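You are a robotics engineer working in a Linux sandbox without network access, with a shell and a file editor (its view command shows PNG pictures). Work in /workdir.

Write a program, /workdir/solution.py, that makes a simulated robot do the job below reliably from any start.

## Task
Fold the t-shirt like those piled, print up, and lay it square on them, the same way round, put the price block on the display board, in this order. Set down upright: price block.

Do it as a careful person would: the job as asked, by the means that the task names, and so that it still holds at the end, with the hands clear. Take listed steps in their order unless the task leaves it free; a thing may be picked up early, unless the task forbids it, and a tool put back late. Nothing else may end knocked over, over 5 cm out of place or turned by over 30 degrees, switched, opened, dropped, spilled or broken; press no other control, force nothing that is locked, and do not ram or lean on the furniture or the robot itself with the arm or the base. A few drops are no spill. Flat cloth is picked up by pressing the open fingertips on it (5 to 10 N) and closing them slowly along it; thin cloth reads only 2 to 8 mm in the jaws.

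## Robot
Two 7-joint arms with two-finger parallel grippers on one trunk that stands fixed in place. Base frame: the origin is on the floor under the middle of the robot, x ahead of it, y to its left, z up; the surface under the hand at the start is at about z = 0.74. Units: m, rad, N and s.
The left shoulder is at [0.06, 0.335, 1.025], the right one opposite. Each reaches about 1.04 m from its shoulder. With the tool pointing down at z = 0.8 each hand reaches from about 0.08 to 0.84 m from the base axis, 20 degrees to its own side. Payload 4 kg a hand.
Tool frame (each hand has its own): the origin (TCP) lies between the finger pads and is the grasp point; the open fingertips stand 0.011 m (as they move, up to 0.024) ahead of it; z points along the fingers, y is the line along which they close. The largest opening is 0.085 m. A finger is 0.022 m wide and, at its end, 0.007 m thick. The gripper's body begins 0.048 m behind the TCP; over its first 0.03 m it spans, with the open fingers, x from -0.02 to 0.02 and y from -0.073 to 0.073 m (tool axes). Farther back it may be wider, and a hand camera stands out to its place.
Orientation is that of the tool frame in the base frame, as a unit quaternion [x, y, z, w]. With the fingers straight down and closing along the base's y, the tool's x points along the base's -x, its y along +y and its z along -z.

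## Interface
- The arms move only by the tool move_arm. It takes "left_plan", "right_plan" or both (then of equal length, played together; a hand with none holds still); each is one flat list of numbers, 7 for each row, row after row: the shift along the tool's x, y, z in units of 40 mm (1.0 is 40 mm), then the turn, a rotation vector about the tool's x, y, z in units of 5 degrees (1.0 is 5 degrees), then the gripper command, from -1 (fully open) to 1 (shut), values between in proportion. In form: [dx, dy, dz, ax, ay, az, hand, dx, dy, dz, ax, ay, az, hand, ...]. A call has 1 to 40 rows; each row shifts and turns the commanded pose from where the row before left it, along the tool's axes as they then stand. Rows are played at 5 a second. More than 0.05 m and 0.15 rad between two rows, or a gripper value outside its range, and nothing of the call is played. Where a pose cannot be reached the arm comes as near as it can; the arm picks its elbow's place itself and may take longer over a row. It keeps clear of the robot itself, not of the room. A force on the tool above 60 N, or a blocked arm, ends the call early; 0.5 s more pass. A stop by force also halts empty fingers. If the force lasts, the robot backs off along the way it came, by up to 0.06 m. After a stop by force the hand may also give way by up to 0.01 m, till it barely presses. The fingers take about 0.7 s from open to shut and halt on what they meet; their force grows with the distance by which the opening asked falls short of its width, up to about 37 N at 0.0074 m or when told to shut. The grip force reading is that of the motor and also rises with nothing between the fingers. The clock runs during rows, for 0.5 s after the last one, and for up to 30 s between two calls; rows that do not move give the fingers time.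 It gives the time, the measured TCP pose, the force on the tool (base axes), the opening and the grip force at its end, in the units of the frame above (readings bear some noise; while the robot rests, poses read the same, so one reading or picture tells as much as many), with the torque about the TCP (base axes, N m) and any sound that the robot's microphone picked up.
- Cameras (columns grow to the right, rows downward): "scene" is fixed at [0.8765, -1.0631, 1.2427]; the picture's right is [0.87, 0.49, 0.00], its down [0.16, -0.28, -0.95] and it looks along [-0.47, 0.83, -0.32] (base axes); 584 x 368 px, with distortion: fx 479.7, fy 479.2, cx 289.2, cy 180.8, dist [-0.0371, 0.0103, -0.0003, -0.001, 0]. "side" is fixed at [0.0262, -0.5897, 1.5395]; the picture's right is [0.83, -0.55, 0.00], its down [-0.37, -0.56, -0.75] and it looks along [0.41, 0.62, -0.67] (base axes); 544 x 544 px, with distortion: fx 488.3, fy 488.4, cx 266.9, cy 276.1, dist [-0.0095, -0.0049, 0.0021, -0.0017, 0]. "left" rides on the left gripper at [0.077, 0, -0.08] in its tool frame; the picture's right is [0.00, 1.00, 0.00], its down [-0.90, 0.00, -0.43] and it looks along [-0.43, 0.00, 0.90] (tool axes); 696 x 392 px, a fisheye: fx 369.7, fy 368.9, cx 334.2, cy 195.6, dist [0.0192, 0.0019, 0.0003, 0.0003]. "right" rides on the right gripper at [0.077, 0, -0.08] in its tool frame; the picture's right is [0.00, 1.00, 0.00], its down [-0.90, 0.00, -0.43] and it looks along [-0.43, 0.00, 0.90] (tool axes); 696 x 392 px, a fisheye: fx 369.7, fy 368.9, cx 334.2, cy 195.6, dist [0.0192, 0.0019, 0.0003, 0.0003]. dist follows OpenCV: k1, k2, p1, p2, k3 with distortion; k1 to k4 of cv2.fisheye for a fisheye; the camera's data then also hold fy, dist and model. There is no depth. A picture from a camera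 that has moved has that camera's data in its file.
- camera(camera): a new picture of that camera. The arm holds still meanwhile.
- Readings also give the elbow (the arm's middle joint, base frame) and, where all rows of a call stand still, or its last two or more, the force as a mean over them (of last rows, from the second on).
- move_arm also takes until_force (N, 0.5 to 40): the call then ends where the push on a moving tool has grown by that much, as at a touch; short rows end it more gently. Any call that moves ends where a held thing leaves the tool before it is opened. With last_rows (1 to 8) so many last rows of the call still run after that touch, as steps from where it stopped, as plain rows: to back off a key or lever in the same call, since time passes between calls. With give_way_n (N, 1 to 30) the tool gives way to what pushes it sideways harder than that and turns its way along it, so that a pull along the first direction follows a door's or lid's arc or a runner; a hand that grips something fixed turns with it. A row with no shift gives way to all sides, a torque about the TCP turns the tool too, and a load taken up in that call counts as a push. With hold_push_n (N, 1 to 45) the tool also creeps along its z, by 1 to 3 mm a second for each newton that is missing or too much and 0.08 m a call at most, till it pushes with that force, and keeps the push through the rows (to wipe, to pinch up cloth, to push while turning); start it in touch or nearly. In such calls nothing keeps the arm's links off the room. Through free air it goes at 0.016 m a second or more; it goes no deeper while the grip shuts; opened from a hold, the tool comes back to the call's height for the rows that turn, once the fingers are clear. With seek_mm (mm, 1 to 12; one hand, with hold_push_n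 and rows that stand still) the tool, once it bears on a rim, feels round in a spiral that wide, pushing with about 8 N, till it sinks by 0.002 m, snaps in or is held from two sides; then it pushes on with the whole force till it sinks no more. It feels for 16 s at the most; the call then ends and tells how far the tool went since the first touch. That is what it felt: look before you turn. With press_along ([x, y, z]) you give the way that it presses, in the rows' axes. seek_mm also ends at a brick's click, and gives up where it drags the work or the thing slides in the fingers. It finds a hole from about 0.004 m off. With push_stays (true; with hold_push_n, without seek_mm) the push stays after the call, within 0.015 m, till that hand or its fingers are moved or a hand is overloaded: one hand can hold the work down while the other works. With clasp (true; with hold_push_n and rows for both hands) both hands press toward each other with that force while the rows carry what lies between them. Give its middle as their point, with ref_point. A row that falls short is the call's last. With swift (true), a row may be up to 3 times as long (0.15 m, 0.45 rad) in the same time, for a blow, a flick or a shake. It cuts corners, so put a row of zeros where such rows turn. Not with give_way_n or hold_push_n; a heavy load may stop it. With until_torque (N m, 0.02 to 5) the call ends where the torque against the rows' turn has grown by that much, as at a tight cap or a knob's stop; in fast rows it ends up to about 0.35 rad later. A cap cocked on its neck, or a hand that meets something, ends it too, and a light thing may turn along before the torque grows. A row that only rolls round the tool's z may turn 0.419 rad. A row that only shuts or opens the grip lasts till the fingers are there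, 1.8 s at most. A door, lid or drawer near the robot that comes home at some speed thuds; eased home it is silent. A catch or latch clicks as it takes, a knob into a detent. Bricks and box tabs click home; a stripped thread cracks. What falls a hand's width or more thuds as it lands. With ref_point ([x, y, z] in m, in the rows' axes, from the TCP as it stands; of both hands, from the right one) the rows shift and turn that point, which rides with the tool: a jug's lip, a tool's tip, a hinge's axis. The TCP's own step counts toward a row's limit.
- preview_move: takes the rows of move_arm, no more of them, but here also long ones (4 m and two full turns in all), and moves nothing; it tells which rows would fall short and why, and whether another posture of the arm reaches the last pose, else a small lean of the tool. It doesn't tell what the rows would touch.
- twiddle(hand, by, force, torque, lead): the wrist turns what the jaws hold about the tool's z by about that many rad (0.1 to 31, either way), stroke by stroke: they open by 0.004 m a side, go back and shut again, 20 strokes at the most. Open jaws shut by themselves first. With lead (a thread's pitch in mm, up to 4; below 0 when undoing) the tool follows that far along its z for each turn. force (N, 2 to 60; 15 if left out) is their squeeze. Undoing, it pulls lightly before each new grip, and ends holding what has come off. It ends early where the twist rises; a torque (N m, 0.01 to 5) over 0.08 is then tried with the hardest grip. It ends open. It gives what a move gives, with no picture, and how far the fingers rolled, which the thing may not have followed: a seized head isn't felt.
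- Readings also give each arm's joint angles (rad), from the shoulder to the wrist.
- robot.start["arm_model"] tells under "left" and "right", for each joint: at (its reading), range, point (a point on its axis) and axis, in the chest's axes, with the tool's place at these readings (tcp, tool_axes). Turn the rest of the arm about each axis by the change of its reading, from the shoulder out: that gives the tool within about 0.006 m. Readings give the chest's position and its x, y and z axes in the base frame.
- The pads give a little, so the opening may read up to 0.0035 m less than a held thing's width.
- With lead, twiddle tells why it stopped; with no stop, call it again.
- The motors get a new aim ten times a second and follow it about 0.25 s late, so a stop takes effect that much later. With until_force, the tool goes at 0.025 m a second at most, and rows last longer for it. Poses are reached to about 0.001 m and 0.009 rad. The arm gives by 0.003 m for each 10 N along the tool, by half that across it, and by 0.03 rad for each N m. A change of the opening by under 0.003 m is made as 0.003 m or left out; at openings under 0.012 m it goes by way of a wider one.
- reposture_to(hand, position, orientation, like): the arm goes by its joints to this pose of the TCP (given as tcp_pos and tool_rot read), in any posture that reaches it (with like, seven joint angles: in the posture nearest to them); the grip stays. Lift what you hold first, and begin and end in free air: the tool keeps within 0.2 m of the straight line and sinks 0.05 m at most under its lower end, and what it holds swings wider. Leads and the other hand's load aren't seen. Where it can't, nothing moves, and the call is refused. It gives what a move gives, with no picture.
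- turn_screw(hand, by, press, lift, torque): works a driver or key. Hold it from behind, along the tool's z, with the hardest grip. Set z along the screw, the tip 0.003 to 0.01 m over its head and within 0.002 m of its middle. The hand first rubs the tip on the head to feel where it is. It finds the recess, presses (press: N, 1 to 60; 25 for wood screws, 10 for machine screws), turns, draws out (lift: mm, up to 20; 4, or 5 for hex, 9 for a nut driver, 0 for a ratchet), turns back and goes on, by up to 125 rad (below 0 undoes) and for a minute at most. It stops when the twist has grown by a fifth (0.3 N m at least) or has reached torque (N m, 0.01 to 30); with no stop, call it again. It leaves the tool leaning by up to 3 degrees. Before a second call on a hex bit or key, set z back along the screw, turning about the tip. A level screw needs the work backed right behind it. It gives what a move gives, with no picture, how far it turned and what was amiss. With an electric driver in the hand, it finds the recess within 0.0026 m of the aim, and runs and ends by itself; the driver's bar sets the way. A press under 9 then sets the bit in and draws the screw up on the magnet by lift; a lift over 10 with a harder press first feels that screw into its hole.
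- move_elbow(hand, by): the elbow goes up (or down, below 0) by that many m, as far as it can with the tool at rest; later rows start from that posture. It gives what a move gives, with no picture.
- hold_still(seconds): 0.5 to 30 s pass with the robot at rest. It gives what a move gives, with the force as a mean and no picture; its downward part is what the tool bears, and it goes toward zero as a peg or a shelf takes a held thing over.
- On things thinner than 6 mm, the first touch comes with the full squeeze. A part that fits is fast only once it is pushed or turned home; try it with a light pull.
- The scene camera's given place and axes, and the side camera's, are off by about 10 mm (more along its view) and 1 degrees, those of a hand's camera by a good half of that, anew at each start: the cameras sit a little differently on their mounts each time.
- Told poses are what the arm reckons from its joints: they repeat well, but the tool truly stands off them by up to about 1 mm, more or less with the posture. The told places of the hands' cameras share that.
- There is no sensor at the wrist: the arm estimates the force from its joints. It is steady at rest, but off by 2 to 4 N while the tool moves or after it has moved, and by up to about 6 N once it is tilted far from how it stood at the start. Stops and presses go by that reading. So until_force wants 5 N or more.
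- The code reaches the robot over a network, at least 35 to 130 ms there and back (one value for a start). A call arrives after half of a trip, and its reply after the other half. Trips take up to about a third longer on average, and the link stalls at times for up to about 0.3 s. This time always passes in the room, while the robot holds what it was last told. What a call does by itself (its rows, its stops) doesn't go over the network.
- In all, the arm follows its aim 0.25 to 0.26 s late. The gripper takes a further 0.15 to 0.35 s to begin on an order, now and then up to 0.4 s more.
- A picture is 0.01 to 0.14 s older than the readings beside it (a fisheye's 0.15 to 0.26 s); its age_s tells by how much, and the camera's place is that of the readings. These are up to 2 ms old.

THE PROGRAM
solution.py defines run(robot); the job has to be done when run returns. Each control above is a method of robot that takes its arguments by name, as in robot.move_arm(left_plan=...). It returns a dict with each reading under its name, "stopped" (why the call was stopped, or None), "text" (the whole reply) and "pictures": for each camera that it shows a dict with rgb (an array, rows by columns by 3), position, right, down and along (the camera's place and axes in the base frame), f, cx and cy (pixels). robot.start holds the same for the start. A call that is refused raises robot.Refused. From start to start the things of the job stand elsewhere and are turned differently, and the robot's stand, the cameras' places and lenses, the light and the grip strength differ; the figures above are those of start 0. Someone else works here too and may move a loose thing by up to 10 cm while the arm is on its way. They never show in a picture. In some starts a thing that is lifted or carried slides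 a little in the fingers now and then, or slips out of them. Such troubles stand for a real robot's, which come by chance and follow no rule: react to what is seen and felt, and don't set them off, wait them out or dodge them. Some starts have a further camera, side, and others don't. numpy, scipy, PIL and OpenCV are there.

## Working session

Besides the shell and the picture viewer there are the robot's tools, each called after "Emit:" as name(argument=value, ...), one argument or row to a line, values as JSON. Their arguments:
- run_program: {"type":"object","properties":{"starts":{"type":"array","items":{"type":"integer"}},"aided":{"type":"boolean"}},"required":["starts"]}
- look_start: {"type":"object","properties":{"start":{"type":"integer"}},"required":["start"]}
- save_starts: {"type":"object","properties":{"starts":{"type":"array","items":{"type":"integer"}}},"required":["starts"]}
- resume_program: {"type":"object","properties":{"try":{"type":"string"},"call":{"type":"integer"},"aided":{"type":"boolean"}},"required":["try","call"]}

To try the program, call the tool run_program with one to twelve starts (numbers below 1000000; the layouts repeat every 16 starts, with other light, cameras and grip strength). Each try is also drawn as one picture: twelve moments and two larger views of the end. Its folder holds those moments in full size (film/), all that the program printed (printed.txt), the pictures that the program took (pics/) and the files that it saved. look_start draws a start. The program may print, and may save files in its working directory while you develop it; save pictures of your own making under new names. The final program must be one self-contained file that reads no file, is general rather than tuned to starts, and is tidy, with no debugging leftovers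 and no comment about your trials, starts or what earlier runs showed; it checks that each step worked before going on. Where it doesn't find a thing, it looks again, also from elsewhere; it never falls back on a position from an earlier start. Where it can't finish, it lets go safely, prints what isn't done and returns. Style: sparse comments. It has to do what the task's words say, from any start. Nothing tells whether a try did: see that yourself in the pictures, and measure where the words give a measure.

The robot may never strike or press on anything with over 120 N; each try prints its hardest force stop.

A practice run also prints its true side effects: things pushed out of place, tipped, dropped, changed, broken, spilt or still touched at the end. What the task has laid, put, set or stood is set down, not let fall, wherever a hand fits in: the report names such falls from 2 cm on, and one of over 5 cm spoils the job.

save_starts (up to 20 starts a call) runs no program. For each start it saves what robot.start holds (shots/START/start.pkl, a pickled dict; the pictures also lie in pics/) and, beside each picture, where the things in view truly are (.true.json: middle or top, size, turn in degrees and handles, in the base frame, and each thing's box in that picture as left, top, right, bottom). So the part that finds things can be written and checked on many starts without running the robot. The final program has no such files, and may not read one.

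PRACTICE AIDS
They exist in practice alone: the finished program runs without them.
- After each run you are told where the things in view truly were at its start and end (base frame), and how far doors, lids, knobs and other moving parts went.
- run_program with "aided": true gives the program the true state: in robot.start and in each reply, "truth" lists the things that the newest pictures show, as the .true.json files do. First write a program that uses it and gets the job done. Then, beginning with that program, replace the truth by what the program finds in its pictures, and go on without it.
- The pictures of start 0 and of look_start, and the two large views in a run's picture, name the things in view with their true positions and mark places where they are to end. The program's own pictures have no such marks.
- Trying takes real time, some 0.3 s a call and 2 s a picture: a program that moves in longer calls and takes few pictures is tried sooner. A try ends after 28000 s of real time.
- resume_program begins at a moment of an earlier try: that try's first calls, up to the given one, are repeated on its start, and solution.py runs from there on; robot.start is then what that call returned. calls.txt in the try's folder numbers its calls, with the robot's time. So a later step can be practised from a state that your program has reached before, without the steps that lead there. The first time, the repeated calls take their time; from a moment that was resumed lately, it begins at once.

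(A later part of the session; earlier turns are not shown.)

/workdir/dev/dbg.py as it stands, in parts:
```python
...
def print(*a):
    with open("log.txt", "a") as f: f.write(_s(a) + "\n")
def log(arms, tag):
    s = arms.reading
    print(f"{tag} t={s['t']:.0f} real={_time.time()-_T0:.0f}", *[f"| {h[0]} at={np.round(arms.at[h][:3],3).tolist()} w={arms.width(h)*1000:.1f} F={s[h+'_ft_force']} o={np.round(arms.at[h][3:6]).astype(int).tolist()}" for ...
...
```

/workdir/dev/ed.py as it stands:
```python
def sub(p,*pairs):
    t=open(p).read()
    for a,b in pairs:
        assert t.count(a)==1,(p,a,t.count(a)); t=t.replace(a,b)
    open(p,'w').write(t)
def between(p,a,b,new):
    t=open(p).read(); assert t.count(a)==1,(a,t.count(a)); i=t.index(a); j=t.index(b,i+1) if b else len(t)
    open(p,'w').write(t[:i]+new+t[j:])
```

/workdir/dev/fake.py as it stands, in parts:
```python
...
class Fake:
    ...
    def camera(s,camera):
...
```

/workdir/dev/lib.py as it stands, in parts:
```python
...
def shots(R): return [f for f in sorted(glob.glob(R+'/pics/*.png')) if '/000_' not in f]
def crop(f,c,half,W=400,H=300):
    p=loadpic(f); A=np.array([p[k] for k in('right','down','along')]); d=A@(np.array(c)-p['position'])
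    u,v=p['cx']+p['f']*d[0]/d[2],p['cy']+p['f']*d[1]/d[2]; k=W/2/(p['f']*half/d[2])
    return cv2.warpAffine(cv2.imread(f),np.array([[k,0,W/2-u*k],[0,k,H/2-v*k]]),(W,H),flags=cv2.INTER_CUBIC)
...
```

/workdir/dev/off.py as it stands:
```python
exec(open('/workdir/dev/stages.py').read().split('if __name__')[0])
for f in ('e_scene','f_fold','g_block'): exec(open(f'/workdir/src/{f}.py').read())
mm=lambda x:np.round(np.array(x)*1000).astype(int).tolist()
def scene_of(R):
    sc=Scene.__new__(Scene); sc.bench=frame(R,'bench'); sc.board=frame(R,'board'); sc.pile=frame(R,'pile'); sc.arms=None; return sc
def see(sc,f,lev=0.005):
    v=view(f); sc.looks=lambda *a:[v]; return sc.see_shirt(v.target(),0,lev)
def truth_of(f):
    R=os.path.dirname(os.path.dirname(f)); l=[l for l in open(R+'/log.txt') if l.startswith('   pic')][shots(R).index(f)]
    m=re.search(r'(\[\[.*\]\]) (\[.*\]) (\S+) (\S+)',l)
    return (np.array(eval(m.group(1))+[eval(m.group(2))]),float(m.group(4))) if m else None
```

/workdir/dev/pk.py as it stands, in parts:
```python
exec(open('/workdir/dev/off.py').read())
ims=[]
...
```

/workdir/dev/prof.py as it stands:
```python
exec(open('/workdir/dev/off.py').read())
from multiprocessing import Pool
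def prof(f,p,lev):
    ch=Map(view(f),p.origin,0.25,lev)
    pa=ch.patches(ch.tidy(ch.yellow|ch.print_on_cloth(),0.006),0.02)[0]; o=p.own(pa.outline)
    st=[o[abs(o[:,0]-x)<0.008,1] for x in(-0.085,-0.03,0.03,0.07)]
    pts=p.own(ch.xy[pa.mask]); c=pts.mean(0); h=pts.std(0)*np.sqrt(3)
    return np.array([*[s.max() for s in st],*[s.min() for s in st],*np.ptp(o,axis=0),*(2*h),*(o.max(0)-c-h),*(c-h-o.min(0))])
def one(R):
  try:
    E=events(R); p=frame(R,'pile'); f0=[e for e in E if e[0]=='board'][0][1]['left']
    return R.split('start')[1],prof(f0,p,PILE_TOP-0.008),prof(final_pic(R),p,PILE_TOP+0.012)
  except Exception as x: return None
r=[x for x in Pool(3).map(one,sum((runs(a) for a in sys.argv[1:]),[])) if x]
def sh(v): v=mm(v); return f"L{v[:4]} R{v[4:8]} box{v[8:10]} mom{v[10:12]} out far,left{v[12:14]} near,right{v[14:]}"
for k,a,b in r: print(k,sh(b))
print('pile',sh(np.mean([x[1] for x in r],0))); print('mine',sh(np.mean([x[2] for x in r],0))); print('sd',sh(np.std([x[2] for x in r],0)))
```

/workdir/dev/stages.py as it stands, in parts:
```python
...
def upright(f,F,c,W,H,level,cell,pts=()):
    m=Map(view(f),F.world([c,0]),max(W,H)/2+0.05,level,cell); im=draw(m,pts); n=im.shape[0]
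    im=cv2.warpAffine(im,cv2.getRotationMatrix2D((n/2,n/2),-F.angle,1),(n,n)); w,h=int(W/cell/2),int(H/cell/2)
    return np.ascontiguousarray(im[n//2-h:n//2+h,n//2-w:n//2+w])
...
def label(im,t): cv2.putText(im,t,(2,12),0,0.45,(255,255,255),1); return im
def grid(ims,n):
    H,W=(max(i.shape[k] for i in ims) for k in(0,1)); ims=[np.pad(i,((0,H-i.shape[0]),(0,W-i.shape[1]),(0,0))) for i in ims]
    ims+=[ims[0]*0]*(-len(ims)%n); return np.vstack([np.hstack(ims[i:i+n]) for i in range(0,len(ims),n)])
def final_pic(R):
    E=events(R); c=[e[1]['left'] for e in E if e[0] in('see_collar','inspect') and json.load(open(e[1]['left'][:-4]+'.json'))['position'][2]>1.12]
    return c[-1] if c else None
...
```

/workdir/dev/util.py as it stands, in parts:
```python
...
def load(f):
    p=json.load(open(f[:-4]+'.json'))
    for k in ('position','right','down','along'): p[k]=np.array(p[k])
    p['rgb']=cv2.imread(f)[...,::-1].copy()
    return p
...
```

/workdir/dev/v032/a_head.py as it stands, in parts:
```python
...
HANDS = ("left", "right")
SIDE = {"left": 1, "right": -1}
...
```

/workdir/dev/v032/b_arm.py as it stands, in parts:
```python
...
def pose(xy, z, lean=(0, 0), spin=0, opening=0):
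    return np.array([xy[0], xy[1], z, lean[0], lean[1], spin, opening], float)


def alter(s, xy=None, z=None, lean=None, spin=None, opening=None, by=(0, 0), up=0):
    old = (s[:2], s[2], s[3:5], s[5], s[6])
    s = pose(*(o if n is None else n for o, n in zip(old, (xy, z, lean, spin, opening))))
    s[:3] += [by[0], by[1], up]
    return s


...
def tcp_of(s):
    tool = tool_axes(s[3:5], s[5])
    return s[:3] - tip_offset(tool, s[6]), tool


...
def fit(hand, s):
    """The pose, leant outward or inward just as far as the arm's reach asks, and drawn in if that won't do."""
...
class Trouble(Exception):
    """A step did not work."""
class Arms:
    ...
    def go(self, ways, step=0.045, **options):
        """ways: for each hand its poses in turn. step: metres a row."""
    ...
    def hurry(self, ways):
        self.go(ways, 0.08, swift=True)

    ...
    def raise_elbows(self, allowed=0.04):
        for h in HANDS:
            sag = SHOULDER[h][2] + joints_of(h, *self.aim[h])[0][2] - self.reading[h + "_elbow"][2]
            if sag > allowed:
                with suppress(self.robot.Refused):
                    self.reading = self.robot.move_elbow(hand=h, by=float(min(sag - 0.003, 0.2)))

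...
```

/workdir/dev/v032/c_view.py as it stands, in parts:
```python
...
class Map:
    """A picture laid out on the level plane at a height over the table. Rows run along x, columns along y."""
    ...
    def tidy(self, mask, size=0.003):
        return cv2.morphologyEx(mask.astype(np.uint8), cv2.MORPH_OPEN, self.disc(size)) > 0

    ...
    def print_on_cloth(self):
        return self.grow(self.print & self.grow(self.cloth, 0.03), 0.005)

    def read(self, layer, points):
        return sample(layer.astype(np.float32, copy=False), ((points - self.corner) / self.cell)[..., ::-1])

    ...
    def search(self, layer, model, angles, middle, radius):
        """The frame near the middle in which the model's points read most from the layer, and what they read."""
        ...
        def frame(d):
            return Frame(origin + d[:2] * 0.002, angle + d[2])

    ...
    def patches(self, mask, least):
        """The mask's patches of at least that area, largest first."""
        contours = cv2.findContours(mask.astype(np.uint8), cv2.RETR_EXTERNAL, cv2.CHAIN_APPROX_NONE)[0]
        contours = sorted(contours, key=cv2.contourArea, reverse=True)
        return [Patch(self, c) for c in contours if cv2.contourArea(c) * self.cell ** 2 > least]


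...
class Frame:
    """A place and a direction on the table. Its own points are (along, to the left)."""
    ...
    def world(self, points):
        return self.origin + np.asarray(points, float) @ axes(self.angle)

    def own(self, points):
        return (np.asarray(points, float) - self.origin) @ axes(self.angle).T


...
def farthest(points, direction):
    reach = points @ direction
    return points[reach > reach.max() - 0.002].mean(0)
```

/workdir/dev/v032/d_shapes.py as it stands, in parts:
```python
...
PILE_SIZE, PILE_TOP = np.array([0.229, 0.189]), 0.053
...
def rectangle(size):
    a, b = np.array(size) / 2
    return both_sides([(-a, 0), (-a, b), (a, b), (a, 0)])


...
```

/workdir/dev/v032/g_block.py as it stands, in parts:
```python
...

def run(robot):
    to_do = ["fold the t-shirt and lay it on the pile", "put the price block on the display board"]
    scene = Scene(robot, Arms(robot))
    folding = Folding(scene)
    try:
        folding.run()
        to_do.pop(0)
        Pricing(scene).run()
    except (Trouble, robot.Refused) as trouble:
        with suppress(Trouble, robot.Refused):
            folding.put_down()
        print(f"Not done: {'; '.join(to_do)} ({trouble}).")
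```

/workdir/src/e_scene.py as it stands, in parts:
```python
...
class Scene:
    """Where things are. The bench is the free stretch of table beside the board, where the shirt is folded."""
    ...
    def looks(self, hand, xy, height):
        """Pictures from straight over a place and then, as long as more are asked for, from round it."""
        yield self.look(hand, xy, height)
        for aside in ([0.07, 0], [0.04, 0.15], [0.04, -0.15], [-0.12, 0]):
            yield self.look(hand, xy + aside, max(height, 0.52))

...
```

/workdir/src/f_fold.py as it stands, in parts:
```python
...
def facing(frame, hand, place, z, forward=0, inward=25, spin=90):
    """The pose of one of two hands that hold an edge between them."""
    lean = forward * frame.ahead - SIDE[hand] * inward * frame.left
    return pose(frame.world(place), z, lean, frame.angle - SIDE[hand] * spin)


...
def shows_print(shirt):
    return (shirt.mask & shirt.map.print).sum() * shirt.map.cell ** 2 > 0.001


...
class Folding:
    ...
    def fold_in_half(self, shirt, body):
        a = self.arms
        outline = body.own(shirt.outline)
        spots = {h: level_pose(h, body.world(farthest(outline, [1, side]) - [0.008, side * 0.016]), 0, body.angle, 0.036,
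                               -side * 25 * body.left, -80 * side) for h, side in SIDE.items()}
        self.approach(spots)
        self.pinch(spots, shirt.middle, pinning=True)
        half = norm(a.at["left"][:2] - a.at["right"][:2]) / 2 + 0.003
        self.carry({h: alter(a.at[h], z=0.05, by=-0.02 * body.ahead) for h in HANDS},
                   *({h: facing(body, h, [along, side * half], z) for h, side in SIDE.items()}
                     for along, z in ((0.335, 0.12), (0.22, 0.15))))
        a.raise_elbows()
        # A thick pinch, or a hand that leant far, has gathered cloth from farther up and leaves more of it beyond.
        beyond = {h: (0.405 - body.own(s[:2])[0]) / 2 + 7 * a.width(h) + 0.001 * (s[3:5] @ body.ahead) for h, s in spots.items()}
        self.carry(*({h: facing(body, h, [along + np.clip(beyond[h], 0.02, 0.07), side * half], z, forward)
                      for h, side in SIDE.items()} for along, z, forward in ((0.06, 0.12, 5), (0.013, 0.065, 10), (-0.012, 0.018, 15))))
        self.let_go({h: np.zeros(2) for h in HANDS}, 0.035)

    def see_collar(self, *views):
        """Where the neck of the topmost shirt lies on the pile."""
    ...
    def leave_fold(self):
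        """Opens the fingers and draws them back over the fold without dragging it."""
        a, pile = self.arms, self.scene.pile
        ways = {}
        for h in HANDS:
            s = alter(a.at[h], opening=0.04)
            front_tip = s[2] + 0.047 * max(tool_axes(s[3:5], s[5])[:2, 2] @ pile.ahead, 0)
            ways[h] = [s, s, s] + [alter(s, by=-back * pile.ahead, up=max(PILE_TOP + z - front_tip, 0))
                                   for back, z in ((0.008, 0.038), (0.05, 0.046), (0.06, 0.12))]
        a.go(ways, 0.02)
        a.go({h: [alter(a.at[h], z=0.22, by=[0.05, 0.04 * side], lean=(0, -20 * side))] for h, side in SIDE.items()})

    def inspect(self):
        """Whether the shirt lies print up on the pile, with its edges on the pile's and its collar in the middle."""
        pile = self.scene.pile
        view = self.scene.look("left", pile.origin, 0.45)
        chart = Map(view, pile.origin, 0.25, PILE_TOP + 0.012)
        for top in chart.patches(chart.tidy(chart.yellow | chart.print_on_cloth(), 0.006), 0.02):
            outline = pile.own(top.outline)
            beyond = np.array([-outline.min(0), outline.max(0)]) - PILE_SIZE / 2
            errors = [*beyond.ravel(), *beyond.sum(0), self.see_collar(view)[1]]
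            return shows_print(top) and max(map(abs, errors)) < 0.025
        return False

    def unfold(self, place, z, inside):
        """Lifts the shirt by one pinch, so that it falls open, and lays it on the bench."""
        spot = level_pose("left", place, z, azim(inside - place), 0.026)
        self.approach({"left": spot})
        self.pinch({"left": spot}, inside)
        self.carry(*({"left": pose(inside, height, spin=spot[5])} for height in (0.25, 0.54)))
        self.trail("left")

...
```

View /tmp/m1.jpg

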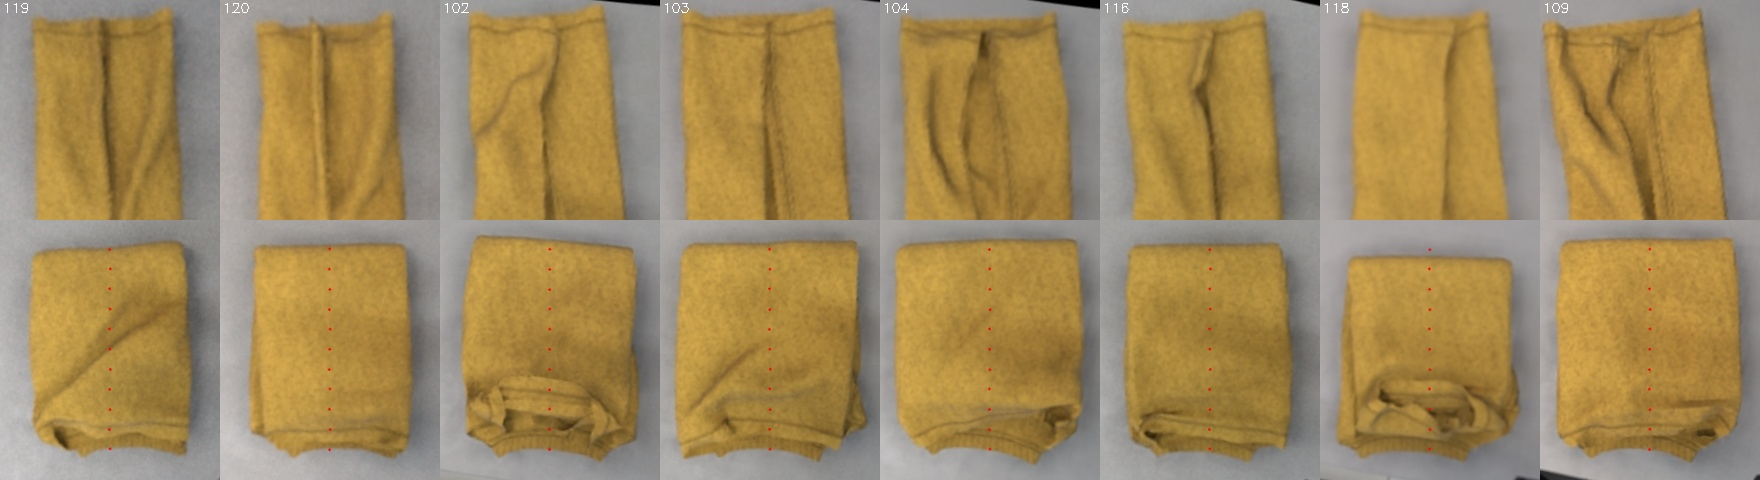

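```bash
cd /workdir && python3 - <<'E'
import sys; sys.path.insert(0,'dev')
from ed import *
between('src/f_fold.py','    def inspect(self):','    def unfold(','''    def see_top(self):
        pile = self.scene.pile
        for view in self.scene.looks("left", pile.origin, 0.45):
            chart = Map(view, pile.origin, 0.25, PILE_TOP + 0.012)
            for top in chart.patches(chart.tidy(chart.yellow | chart.print_on_cloth(), 0.006), 0.02):
                return top
        raise Trouble("the pile is not to be seen")

    def pat_in(self, along, across):
        """Nudges cloth that juts out at the pile's side back in line, with the flanks of the fingers."""
        pile, flush = self.scene.pile, PILE_SIZE[1] / 2 - 0.002

        def beside(out, z):
            return pose(pile.world([along - 0.018, np.sign(across) * (out + 0.011)]), PILE_TOP + z, (0, 0), pile.angle - 90, 0.025)

        clear = abs(across) + 0.014
        self.arms.hurry({"left": [beside(clear, 0.09)]})
        self.arms.go({"left": [beside(clear, -0.009), *[beside(flush, -0.009)] * 3, beside(clear, -0.009), beside(clear, 0.06)]}, 0.01)

    def inspect(self):
        """Evens up the pile. Whether the shirt then lies print up, its edges on the pile's and its collar in the middle."""
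        pile = self.scene.pile
        top = self.see_top()
        for _ in range(2):
            edges = [farthest(pile.own(top.outline), [0, side]) for side in (1, -1)]
            jutting = [p for p in edges if 0.006 < abs(p[1]) - PILE_SIZE[1] / 2 < 0.035]
            if not jutting:
                break
            for place in jutting:
                self.pat_in(*place)
            top = self.see_top()
        outline = pile.own(top.outline)
        beyond = np.array([-outline.min(0), outline.max(0)]) - PILE_SIZE / 2
        errors = [*beyond.ravel(), *beyond.sum(0), self.see_collar(top.map.view)[1]]
        return shows_print(top) and max(map(abs, errors)) < 0.025

''')
E
cat > dev/res.py <<'E'
exec(open('/workdir/dev/off.py').read())
T={}
for k in sys.argv[1:]:
    R=f'/workdir/runs/{k}'; sc=scene_of(R); f=final_pic(R); view(f); view(glob.glob(R+'/pics/0[0-9][1-9]_right.png')[0])
    n=int(re.search(r'inspect \w+ #(\d+)',open(R+'/log.txt').read()).group(1))
    t=float(open(R+'/calls.txt').read().split('\n')[[l.split()[0] if l.split() else '' for l in open(R+'/calls.txt')].index(str(n))].split()[1])
    T[t]=[[[*F.origin.tolist(),F.angle] for F in(sc.bench,sc.board,sc.pile)],{h:np.load(f'{R}/pics/mount_{h}.npy').tolist() for h in HANDS}]
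    print(k,n,t)
open('/workdir/dev/var.py','w').write(f'''
RES={T}
def run(robot):
    fr,m=RES[min(RES,key=lambda t:abs(t-robot.start["t"]))]
    sc=Scene.__new__(Scene); sc.robot=robot; sc.arms=Arms(robot); sc.mount={{h:np.array(v) for h,v in m.items()}}
    sc.bench,sc.board,sc.pile=(Frame(f[:2],f[2]) for f in fr)
    robot.camera(camera="scene")
    Folding(sc).inspect()
''')
E
python3 dev/res.py 032_start104 032_start110 033_start119 032_start102; dev/build.sh
```

```text
032_start104 77 202.6
032_start110 77 191.0
033_start119 80 203.1
032_start102 76 184.5
```

Emit:
resume_program(
  try="032_start104",
  call=77,
)

```text
start 104: the program ran to its end; ended at 215 s after 8 calls; force stops 0; side effects: none; picture: runs/034_start104/film.png
truly, at the start (base frame, m): yellow t-shirt middle [0.563, -0.428, 0.772], its own corners (two of the hem, then the upper outer ends) [[0.484, -0.43, 0.741], [0.557, -0.425, 0.741], [0.609, -0.529, 0.741], [0.511, -0.35, 0.741]], the middle of its top edge [0.647, -0.454, 0.745], 20% lying open; price block middle [0.456, 0.411, 0.758], turned -96.0 degrees; display board top [0.423, 0.177, 0.752], turned -83.0 degrees; folded yellow t-shirt middle [0.585, 0.196, 0.783], turned -82.0 degrees; folded yellow t-shirt middle [0.587, 0.2, 0.762], turned -83.0 degrees; display board middle [0.552, 0.194, 0.746], turned -83.0 degrees
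truly, at the end (base frame, m): yellow t-shirt middle [0.581, 0.193, 0.806], its own corners (two of the hem, then the upper outer ends) [[0.663, 0.292, 0.794], [0.667, 0.155, 0.804], [0.62, 0.236, 0.81], [0.643, 0.15, 0.81]], the middle of its top edge [0.705, 0.208, 0.792], 30% lying open; price block middle [0.456, 0.411, 0.758], turned -96.0 degrees; display board top [0.423, 0.177, 0.752], turned -83.0 degrees; folded yellow t-shirt middle [0.585, 0.195, 0.783], turned -83.0 degrees; folded yellow t-shirt middle [0.587, 0.2, 0.762], turned -83.0 degrees; display board middle [0.552, 0.194, 0.746], turned -83.0 degrees
```

Emit:
resume_program(
  try="032_start110",
  call=77,
)

```text
start 110: the program ran to its end; ended at 222 s after 14 calls; force stops 0; side effects: none; picture: runs/035_start110/film.png
truly, at the start (base frame, m): yellow t-shirt middle [0.518, 0.024, 0.772], its own corners (two of the hem, then the upper outer ends) [[0.447, -0.013, 0.741], [0.51, 0.024, 0.741], [0.603, -0.046, 0.741], [0.436, 0.071, 0.741]], the middle of its top edge [0.604, 0.037, 0.745], 20% lying open; price block middle [0.414, 0.911, 0.758], turned -81.0 degrees; display board top [0.381, 0.712, 0.752], turned -105.0 degrees; display board middle [0.507, 0.678, 0.746], turned -105.0 degrees; folded yellow t-shirt middle [0.539, 0.667, 0.783], turned -105.0 degrees; folded yellow t-shirt middle [0.542, 0.669, 0.762], turned -106.0 degrees
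truly, at the end (base frame, m): yellow t-shirt middle [0.539, 0.666, 0.805], its own corners (two of the hem, then the upper outer ends) [[0.633, 0.72, 0.801], [0.605, 0.601, 0.802], [0.613, 0.662, 0.81], [0.611, 0.633, 0.801]], the middle of its top edge [0.657, 0.635, 0.783], 30% lying open; price block middle [0.414, 0.911, 0.758], turned -81.0 degrees; display board top [0.381, 0.712, 0.752], turned -105.0 degrees; folded yellow t-shirt middle [0.537, 0.668, 0.783], turned -105.0 degrees; folded yellow t-shirt middle [0.542, 0.67, 0.762], turned -106.0 degrees; display board middle [0.507, 0.678, 0.746], turned -105.0 degrees
```

Emit:
resume_program(
  try="033_start119",
  call=80,
)

```text
start 119: the program ran to its end; ended at 216 s after 10 calls; force stops 0; side effects: none; picture: runs/036_start119/film.png
truly, at the start (base frame, m): yellow t-shirt middle [0.389, -0.446, 0.772], its own corners (two of the hem, then the upper outer ends) [[0.313, -0.467, 0.741], [0.382, -0.444, 0.741], [0.458, -0.532, 0.741], [0.32, -0.382, 0.741]], the middle of its top edge [0.476, -0.451, 0.745], 21% lying open; price block middle [0.358, 0.454, 0.758], turned -83.0 degrees; display board top [0.311, 0.197, 0.752], turned -93.0 degrees; folded yellow t-shirt middle [0.474, 0.187, 0.783], turned -92.0 degrees; folded yellow t-shirt middle [0.477, 0.19, 0.762], turned -94.0 degrees; display board middle [0.441, 0.191, 0.746], turned -93.0 degrees
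truly, at the end (base frame, m): yellow t-shirt middle [0.468, 0.188, 0.807], its own corners (two of the hem, then the upper outer ends) [[0.555, 0.256, 0.796], [0.559, 0.171, 0.799], [0.522, 0.192, 0.812], [0.514, 0.124, 0.805]], the middle of its top edge [0.586, 0.174, 0.794], 25% lying open; price block middle [0.358, 0.454, 0.758], turned -83.0 degrees; display board top [0.311, 0.197, 0.752], turned -93.0 degrees; folded yellow t-shirt middle [0.473, 0.183, 0.783], turned -93.0 degrees; folded yellow t-shirt middle [0.477, 0.19, 0.762], turned -94.0 degrees; display board middle [0.441, 0.191, 0.746], turned -93.0 degrees
```

```bash
cd /workdir; ls -dt runs/* | head -3; for r in $(ls -dt runs/* | head -3); do cat $r/log.txt; ls $r/pics | grep png | tr '\n' ' '; done
```

```text
runs/036_start119
runs/035_start110
runs/034_start104
   pic 1 scene
   pic 4 left
see_top  #4
   pic 9 left
see_top  #9
see_collar [0.112, -0.003] #9
inspect True #9
   pic 10 scene
END real 623
107_left.png 108_scene.png 111_left.png 117_left.png 118_scene.png    pic 1 scene
   pic 3 left
see_top  #3
   pic 9 left
see_top  #9
   pic 13 left
see_top  #13
see_collar [0.124, 0.004] #13
inspect True #13
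   pic 14 scene
END real 833
104_left.png 105_scene.png 107_left.png 114_left.png 119_left.png 120_scene.png    pic 1 scene
   pic 3 left
see_top  #3
   pic 7 left
see_top  #7
see_collar [0.119, -0.0] #7
inspect True #7
   pic 8 scene
END real 711
103_left.png 104_scene.png 106_left.png 111_left.png 112_scene.png 
```

```bash
cd /workdir && python3 - <<'E'
exec(open('/workdir/dev/prof.py').read().split('def one')[0])
import shutil
ims=[]
for a,b in(('032_start104','034_start104'),('032_start110','035_start110'),('033_start119','036_start119')):
    A,B=f'/workdir/runs/{a}',f'/workdir/runs/{b}'; p=frame(A,'pile'); shutil.copy(A+'/pics/mount_left.npy',B+'/pics/')
    L=[f for f in shots(B) if 'left' in f]; S=[f for f in shots(B) if 'scene' in f]
    for f,s in((L[1],S[0]),(L[-1],S[-1])):
        im=upright(f,p,0,0.28,0.3,0.07,0.001,[p.world(rectangle(PILE_SIZE))[::2]]); ims.append(label(np.vstack([im,crop(s,[*p.origin,0.8],0.16,im.shape[1],190)]),b))
    for f in L[1:]: v=mm(prof(f,p,PILE_TOP+0.012)); print(b,f"L{v[:4]} R{v[4:8]} box{v[8:10]} mom{v[10:12]} out far,left{v[12:14]} near,right{v[14:]}")
cv2.imwrite('/tmp/m1.jpg',grid(ims,6))
E
```

```text
034_start104 L[86, 98, 103, 109] R[-86, -88, -94, -93] box[238, 204] mom[222, 185] out far,left[7, 14] near,right[8, 5]
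034_start104 L[86, 95, 99, 101] R[-86, -90, -97, -98] box[240, 200] mom[222, 184] out far,left[9, 9] near,right[9, 7]
035_start110 L[81, 95, 105, 106] R[-95, -96, -103, -109] box[234, 217] mom[219, 195] out far,left[6, 10] near,right[9, 11]
035_start110 L[83, 98, 106, 106] R[-93, -93, -97, -101] box[236, 207] mom[220, 191] out far,left[7, 9] near,right[10, 6]
035_start110 L[81, 96, 101, 102] R[-94, -95, -101, -104] box[235, 206] mom[220, 191] out far,left[7, 7] near,right[8, 8]
036_start119 L[80, 95, 105, 108] R[-79, -83, -84, -85] box[233, 193] mom[210, 174] out far,left[14, 16] near,right[9, 4]
036_start119 L[77, 87, 93, 95] R[-84, -87, -89, -91] box[232, 186] mom[211, 171] out far,left[12, 11] near,right[9, 4]
```

View /tmp/m1.jpg

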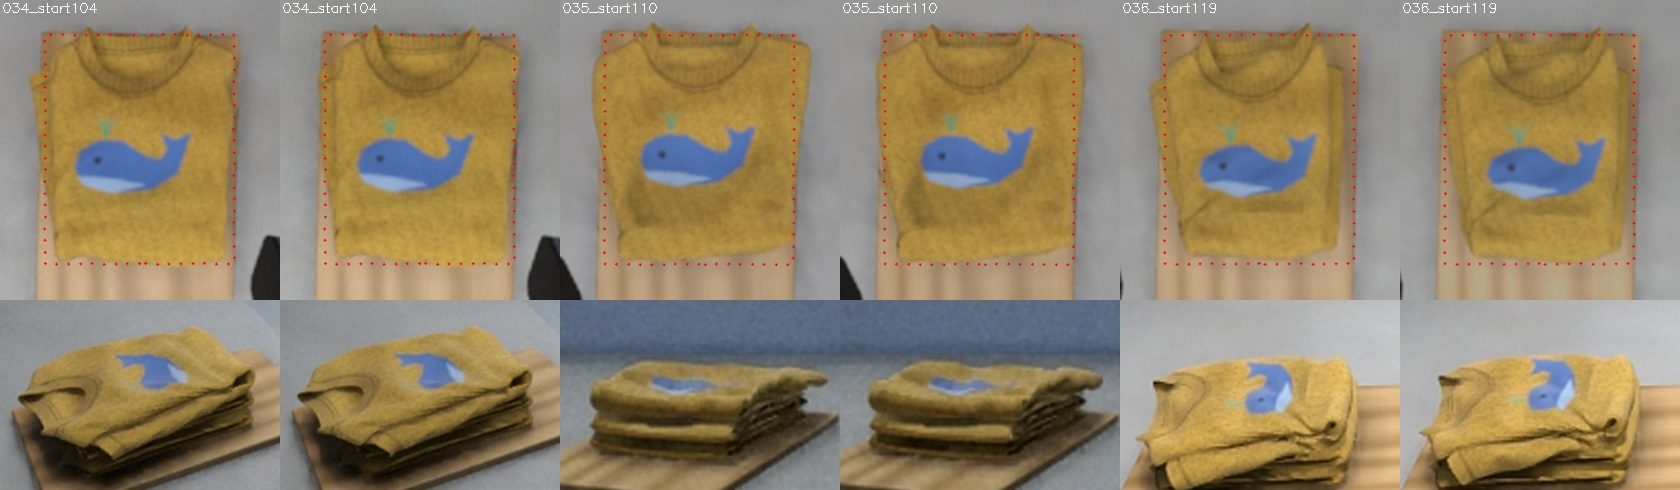

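```bash
cd /workdir && cp -r src dev/v036 && python3 - <<'E'
import sys; sys.path.insert(0,'dev')
from ed import *
between('src/f_fold.py','    def pat_in(self','        outline = pile.own(top.outline)\n        beyond','''    def pat_sides(self, along, across):
        """Nudges cloth that juts out that far back in line with the pile, between the flanks of both hands' fingers."""
        a, pile = self.arms, self.scene.pile
        flush, clear = PILE_SIZE[1] / 2 - 0.003, abs(across) + 0.014

        def beside(hand, out, z):
            s = facing(pile, hand, [along - 0.018, SIDE[hand] * out], PILE_TOP + z, 0, 12)
            flank = 0.011 * abs(tcp_of(fit(hand, s))[1][:2, 0] @ pile.left)
            return alter(s, by=SIDE[hand] * flank * pile.left, opening=0.025)

        a.hurry({h: [beside(h, clear + 0.03, 0.1)] for h in HANDS})
        a.raise_elbows()
        way = [(clear, 0.035), (clear, -0.009), *[(flush, -0.009)] * 3, (clear, -0.009), (clear + 0.02, 0.06)]
        a.go({h: [beside(h, *p) for p in way] for h in HANDS}, 0.012)
        self.stand_back()

    def inspect(self):
        """Evens up the pile. Whether the shirt then lies print up, its edges on the pile's and its collar in the middle."""
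        pile = self.scene.pile
        top = self.see_top()
        for allowed in (0.005, 0.009):
            jutting = farthest(np.abs(pile.own(top.outline) + [1, 0]), [0, 1]) - [1, 0]
            if not allowed < jutting[1] - PILE_SIZE[1] / 2 < 0.04:
                break
            self.pat_sides(*jutting)
            top = self.see_top()
''')
sub('src/f_fold.py',('''        a.go(ways, 0.02)
        a.go({h: [alter(a.at[h], z=0.22''','''        a.go(ways, 0.02)
        self.stand_back()

    def stand_back(self):
        a = self.arms
        a.go({h: [alter(a.at[h], z=0.22'''),
('''            jutting = farthest(np.abs(pile.own(top.outline) + [1, 0]), [0, 1]) - [1, 0]
            if not allowed < jutting[1] - PILE_SIZE[1] / 2 < 0.04:
                break
            self.pat_sides(*jutting)
''','''            along, across = max((farthest(pile.own(top.outline) * [1, side], [0, 1]) for side in (1, -1)), key=lambda p: p[1])
            if not allowed < across - PILE_SIZE[1] / 2 < 0.04:
                break
            self.pat_sides(along, across)
'''),('abs(across) + 0.014','across + 0.014'))
E
dev/build.sh
```

```text
(no output)
```

Emit:
resume_program(
  try="032_start104",
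  call=77,
)

```text
start 104: the program ran to its end; ended at 234 s after 14 calls; force stops 0; side effects: none; picture: runs/037_start104/film.png
truly, at the start (base frame, m): yellow t-shirt middle [0.563, -0.428, 0.772], its own corners (two of the hem, then the upper outer ends) [[0.484, -0.43, 0.741], [0.557, -0.425, 0.741], [0.609, -0.529, 0.741], [0.511, -0.35, 0.741]], the middle of its top edge [0.647, -0.454, 0.745], 20% lying open; price block middle [0.456, 0.411, 0.758], turned -96.0 degrees; display board top [0.423, 0.177, 0.752], turned -83.0 degrees; folded yellow t-shirt middle [0.585, 0.196, 0.783], turned -82.0 degrees; folded yellow t-shirt middle [0.587, 0.2, 0.762], turned -83.0 degrees; display board middle [0.552, 0.194, 0.746], turned -83.0 degrees
truly, at the end (base frame, m): yellow t-shirt middle [0.58, 0.196, 0.805], its own corners (two of the hem, then the upper outer ends) [[0.66, 0.296, 0.794], [0.667, 0.159, 0.804], [0.618, 0.24, 0.811], [0.643, 0.154, 0.81]], the middle of its top edge [0.704, 0.213, 0.792], 30% lying open; price block middle [0.456, 0.411, 0.758], turned -96.0 degrees; display board top [0.423, 0.177, 0.752], turned -83.0 degrees; folded yellow t-shirt middle [0.585, 0.196, 0.783], turned -82.0 degrees; folded yellow t-shirt middle [0.587, 0.2, 0.762], turned -83.0 degrees; display board middle [0.552, 0.194, 0.746], turned -83.0 degrees
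```

Emit:
resume_program(
  try="032_start110",
  call=77,
)

```text
start 110: the program ran to its end; ended at 222 s after 14 calls; force stops 0; side effects: none; picture: runs/038_start110/film.png
truly, at the start (base frame, m): yellow t-shirt middle [0.518, 0.024, 0.772], its own corners (two of the hem, then the upper outer ends) [[0.447, -0.013, 0.741], [0.51, 0.024, 0.741], [0.603, -0.046, 0.741], [0.436, 0.071, 0.741]], the middle of its top edge [0.604, 0.037, 0.745], 20% lying open; price block middle [0.414, 0.911, 0.758], turned -81.0 degrees; display board top [0.381, 0.712, 0.752], turned -105.0 degrees; display board middle [0.507, 0.678, 0.746], turned -105.0 degrees; folded yellow t-shirt middle [0.539, 0.667, 0.783], turned -105.0 degrees; folded yellow t-shirt middle [0.542, 0.669, 0.762], turned -106.0 degrees
truly, at the end (base frame, m): yellow t-shirt middle [0.539, 0.663, 0.805], its own corners (two of the hem, then the upper outer ends) [[0.634, 0.717, 0.8], [0.603, 0.597, 0.803], [0.613, 0.658, 0.81], [0.611, 0.628, 0.801]], the middle of its top edge [0.655, 0.629, 0.784], 31% lying open; price block middle [0.414, 0.911, 0.758], turned -81.0 degrees; display board top [0.381, 0.712, 0.752], turned -105.0 degrees; folded yellow t-shirt middle [0.537, 0.665, 0.783], turned -105.0 degrees; folded yellow t-shirt middle [0.541, 0.668, 0.762], turned -106.0 degrees; display board middle [0.507, 0.678, 0.746], turned -105.0 degrees
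```

Emit:
resume_program(
  try="033_start119",
  call=80,
)

```text
start 119: the program ran to its end; ended at 221 s after 11 calls; force stops 0; side effects: none; picture: runs/039_start119/film.png
truly, at the start (base frame, m): yellow t-shirt middle [0.389, -0.446, 0.772], its own corners (two of the hem, then the upper outer ends) [[0.313, -0.467, 0.741], [0.382, -0.444, 0.741], [0.458, -0.532, 0.741], [0.32, -0.382, 0.741]], the middle of its top edge [0.476, -0.451, 0.745], 21% lying open; price block middle [0.358, 0.454, 0.758], turned -83.0 degrees; display board top [0.311, 0.197, 0.752], turned -93.0 degrees; folded yellow t-shirt middle [0.474, 0.187, 0.783], turned -92.0 degrees; folded yellow t-shirt middle [0.477, 0.19, 0.762], turned -94.0 degrees; display board middle [0.441, 0.191, 0.746], turned -93.0 degrees
truly, at the end (base frame, m): yellow t-shirt middle [0.47, 0.193, 0.807], its own corners (two of the hem, then the upper outer ends) [[0.556, 0.262, 0.796], [0.561, 0.177, 0.799], [0.524, 0.198, 0.812], [0.516, 0.13, 0.805]], the middle of its top edge [0.589, 0.18, 0.794], 25% lying open; price block middle [0.358, 0.454, 0.758], turned -83.0 degrees; display board top [0.311, 0.197, 0.752], turned -93.0 degrees; folded yellow t-shirt middle [0.473, 0.186, 0.783], turned -93.0 degrees; folded yellow t-shirt middle [0.477, 0.19, 0.762], turned -94.0 degrees; display board middle [0.441, 0.191, 0.746], turned -93.0 degrees
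```

```bash
cd /workdir; cat > dev/patv.py <<'E'
exec(open('/workdir/dev/prof.py').read().split('def one')[0])
import shutil
ims=[]
for a in sys.argv[1:]:
    A=f'/workdir/runs/{a}'; B=sorted(glob.glob('/workdir/runs/*'+a[3:]))[-1]; b=B[-12:]; p=frame(A,'pile'); shutil.copy(A+'/pics/mount_left.npy',B+'/pics/')
    L=[f for f in shots(B) if 'left' in f]; S=[f for f in shots(B) if 'scene' in f]
    print([l[:200] for l in open(B+'/log.txt') if '!!' in l or 'Trouble' in l or 'Error' in l])
    for f,s in((L[1],S[0]),(L[-1],S[-1])):
        im=upright(f,p,0,0.28,0.3,0.07,0.001,[p.world(rectangle(PILE_SIZE))[::2]]); ims.append(label(np.vstack([im,crop(s,[*p.origin,0.8],0.16,im.shape[1],190)]),b))
    for f in L[1:]: v=mm(prof(f,p,PILE_TOP+0.012)); print(b,f"L{v[:4]} R{v[4:8]} box{v[8:10]} mom{v[10:12]} out far,left{v[12:14]} near,right{v[14:]}")
cv2.imwrite('/tmp/m1.jpg',grid(ims,6))
E
python3 dev/patv.py 032_start104 032_start110 033_start119
```

```text
[]
037_start104 L[86, 97, 103, 109] R[-86, -88, -95, -93] box[238, 204] mom[222, 185] out far,left[7, 14] near,right[8, 5]
037_start104 L[87, 98, 102, 105] R[-85, -88, -94, -93] box[238, 201] mom[223, 184] out far,left[7, 11] near,right[8, 6]
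037_start104 L[87, 98, 100, 104] R[-85, -88, -95, -95] box[238, 201] mom[222, 185] out far,left[8, 10] near,right[9, 7]
[]
038_start110 L[80, 95, 105, 106] R[-95, -96, -103, -109] box[235, 217] mom[219, 195] out far,left[6, 11] near,right[10, 11]
038_start110 L[81, 95, 102, 100] R[-95, -96, -103, -109] box[236, 211] mom[220, 193] out far,left[8, 8] near,right[8, 10]
038_start110 L[80, 94, 100, 97] R[-95, -97, -105, -109] box[237, 210] mom[220, 192] out far,left[9, 8] near,right[8, 10]
[]
039_start119 L[80, 95, 105, 108] R[-78, -81, -84, -85] box[233, 193] mom[210, 174] out far,left[14, 16] near,right[9, 4]
039_start119 L[80, 92, 97, 97] R[-79, -83, -86, -87] box[232, 184] mom[211, 171] out far,left[13, 9] near,right[8, 4]
```

View /tmp/m1.jpg

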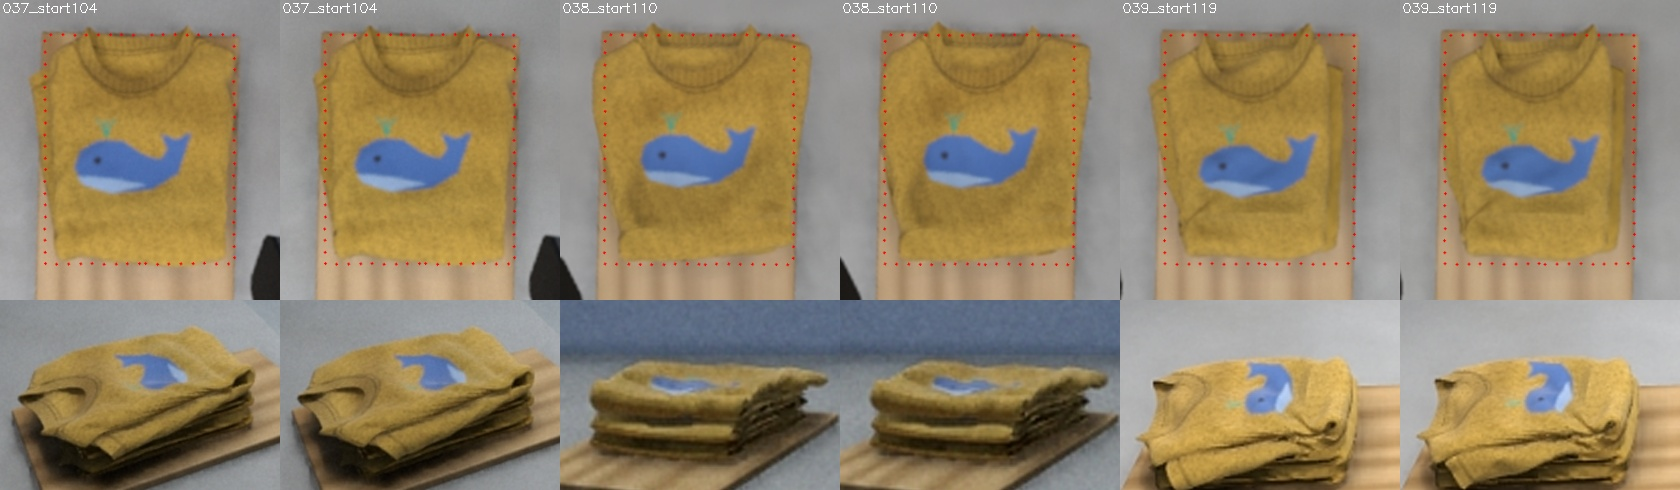

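```bash
cd /workdir && cp dev/v036/f_fold.py src/f_fold.py && python3 - <<'E'
import sys; sys.path.insert(0,'dev')
from ed import *
sub('src/f_fold.py',('[along + np.clip(beyond[h], 0.02, 0.07), side * half], z, forward)','[along + np.clip(beyond[h], 0.02, 0.07), side * half - 0.004], z, forward)'))
E
: > dev/var.py; dev/build.sh && python3 dev/fake.py 33 | tail -2
```

```text
END real 35
```

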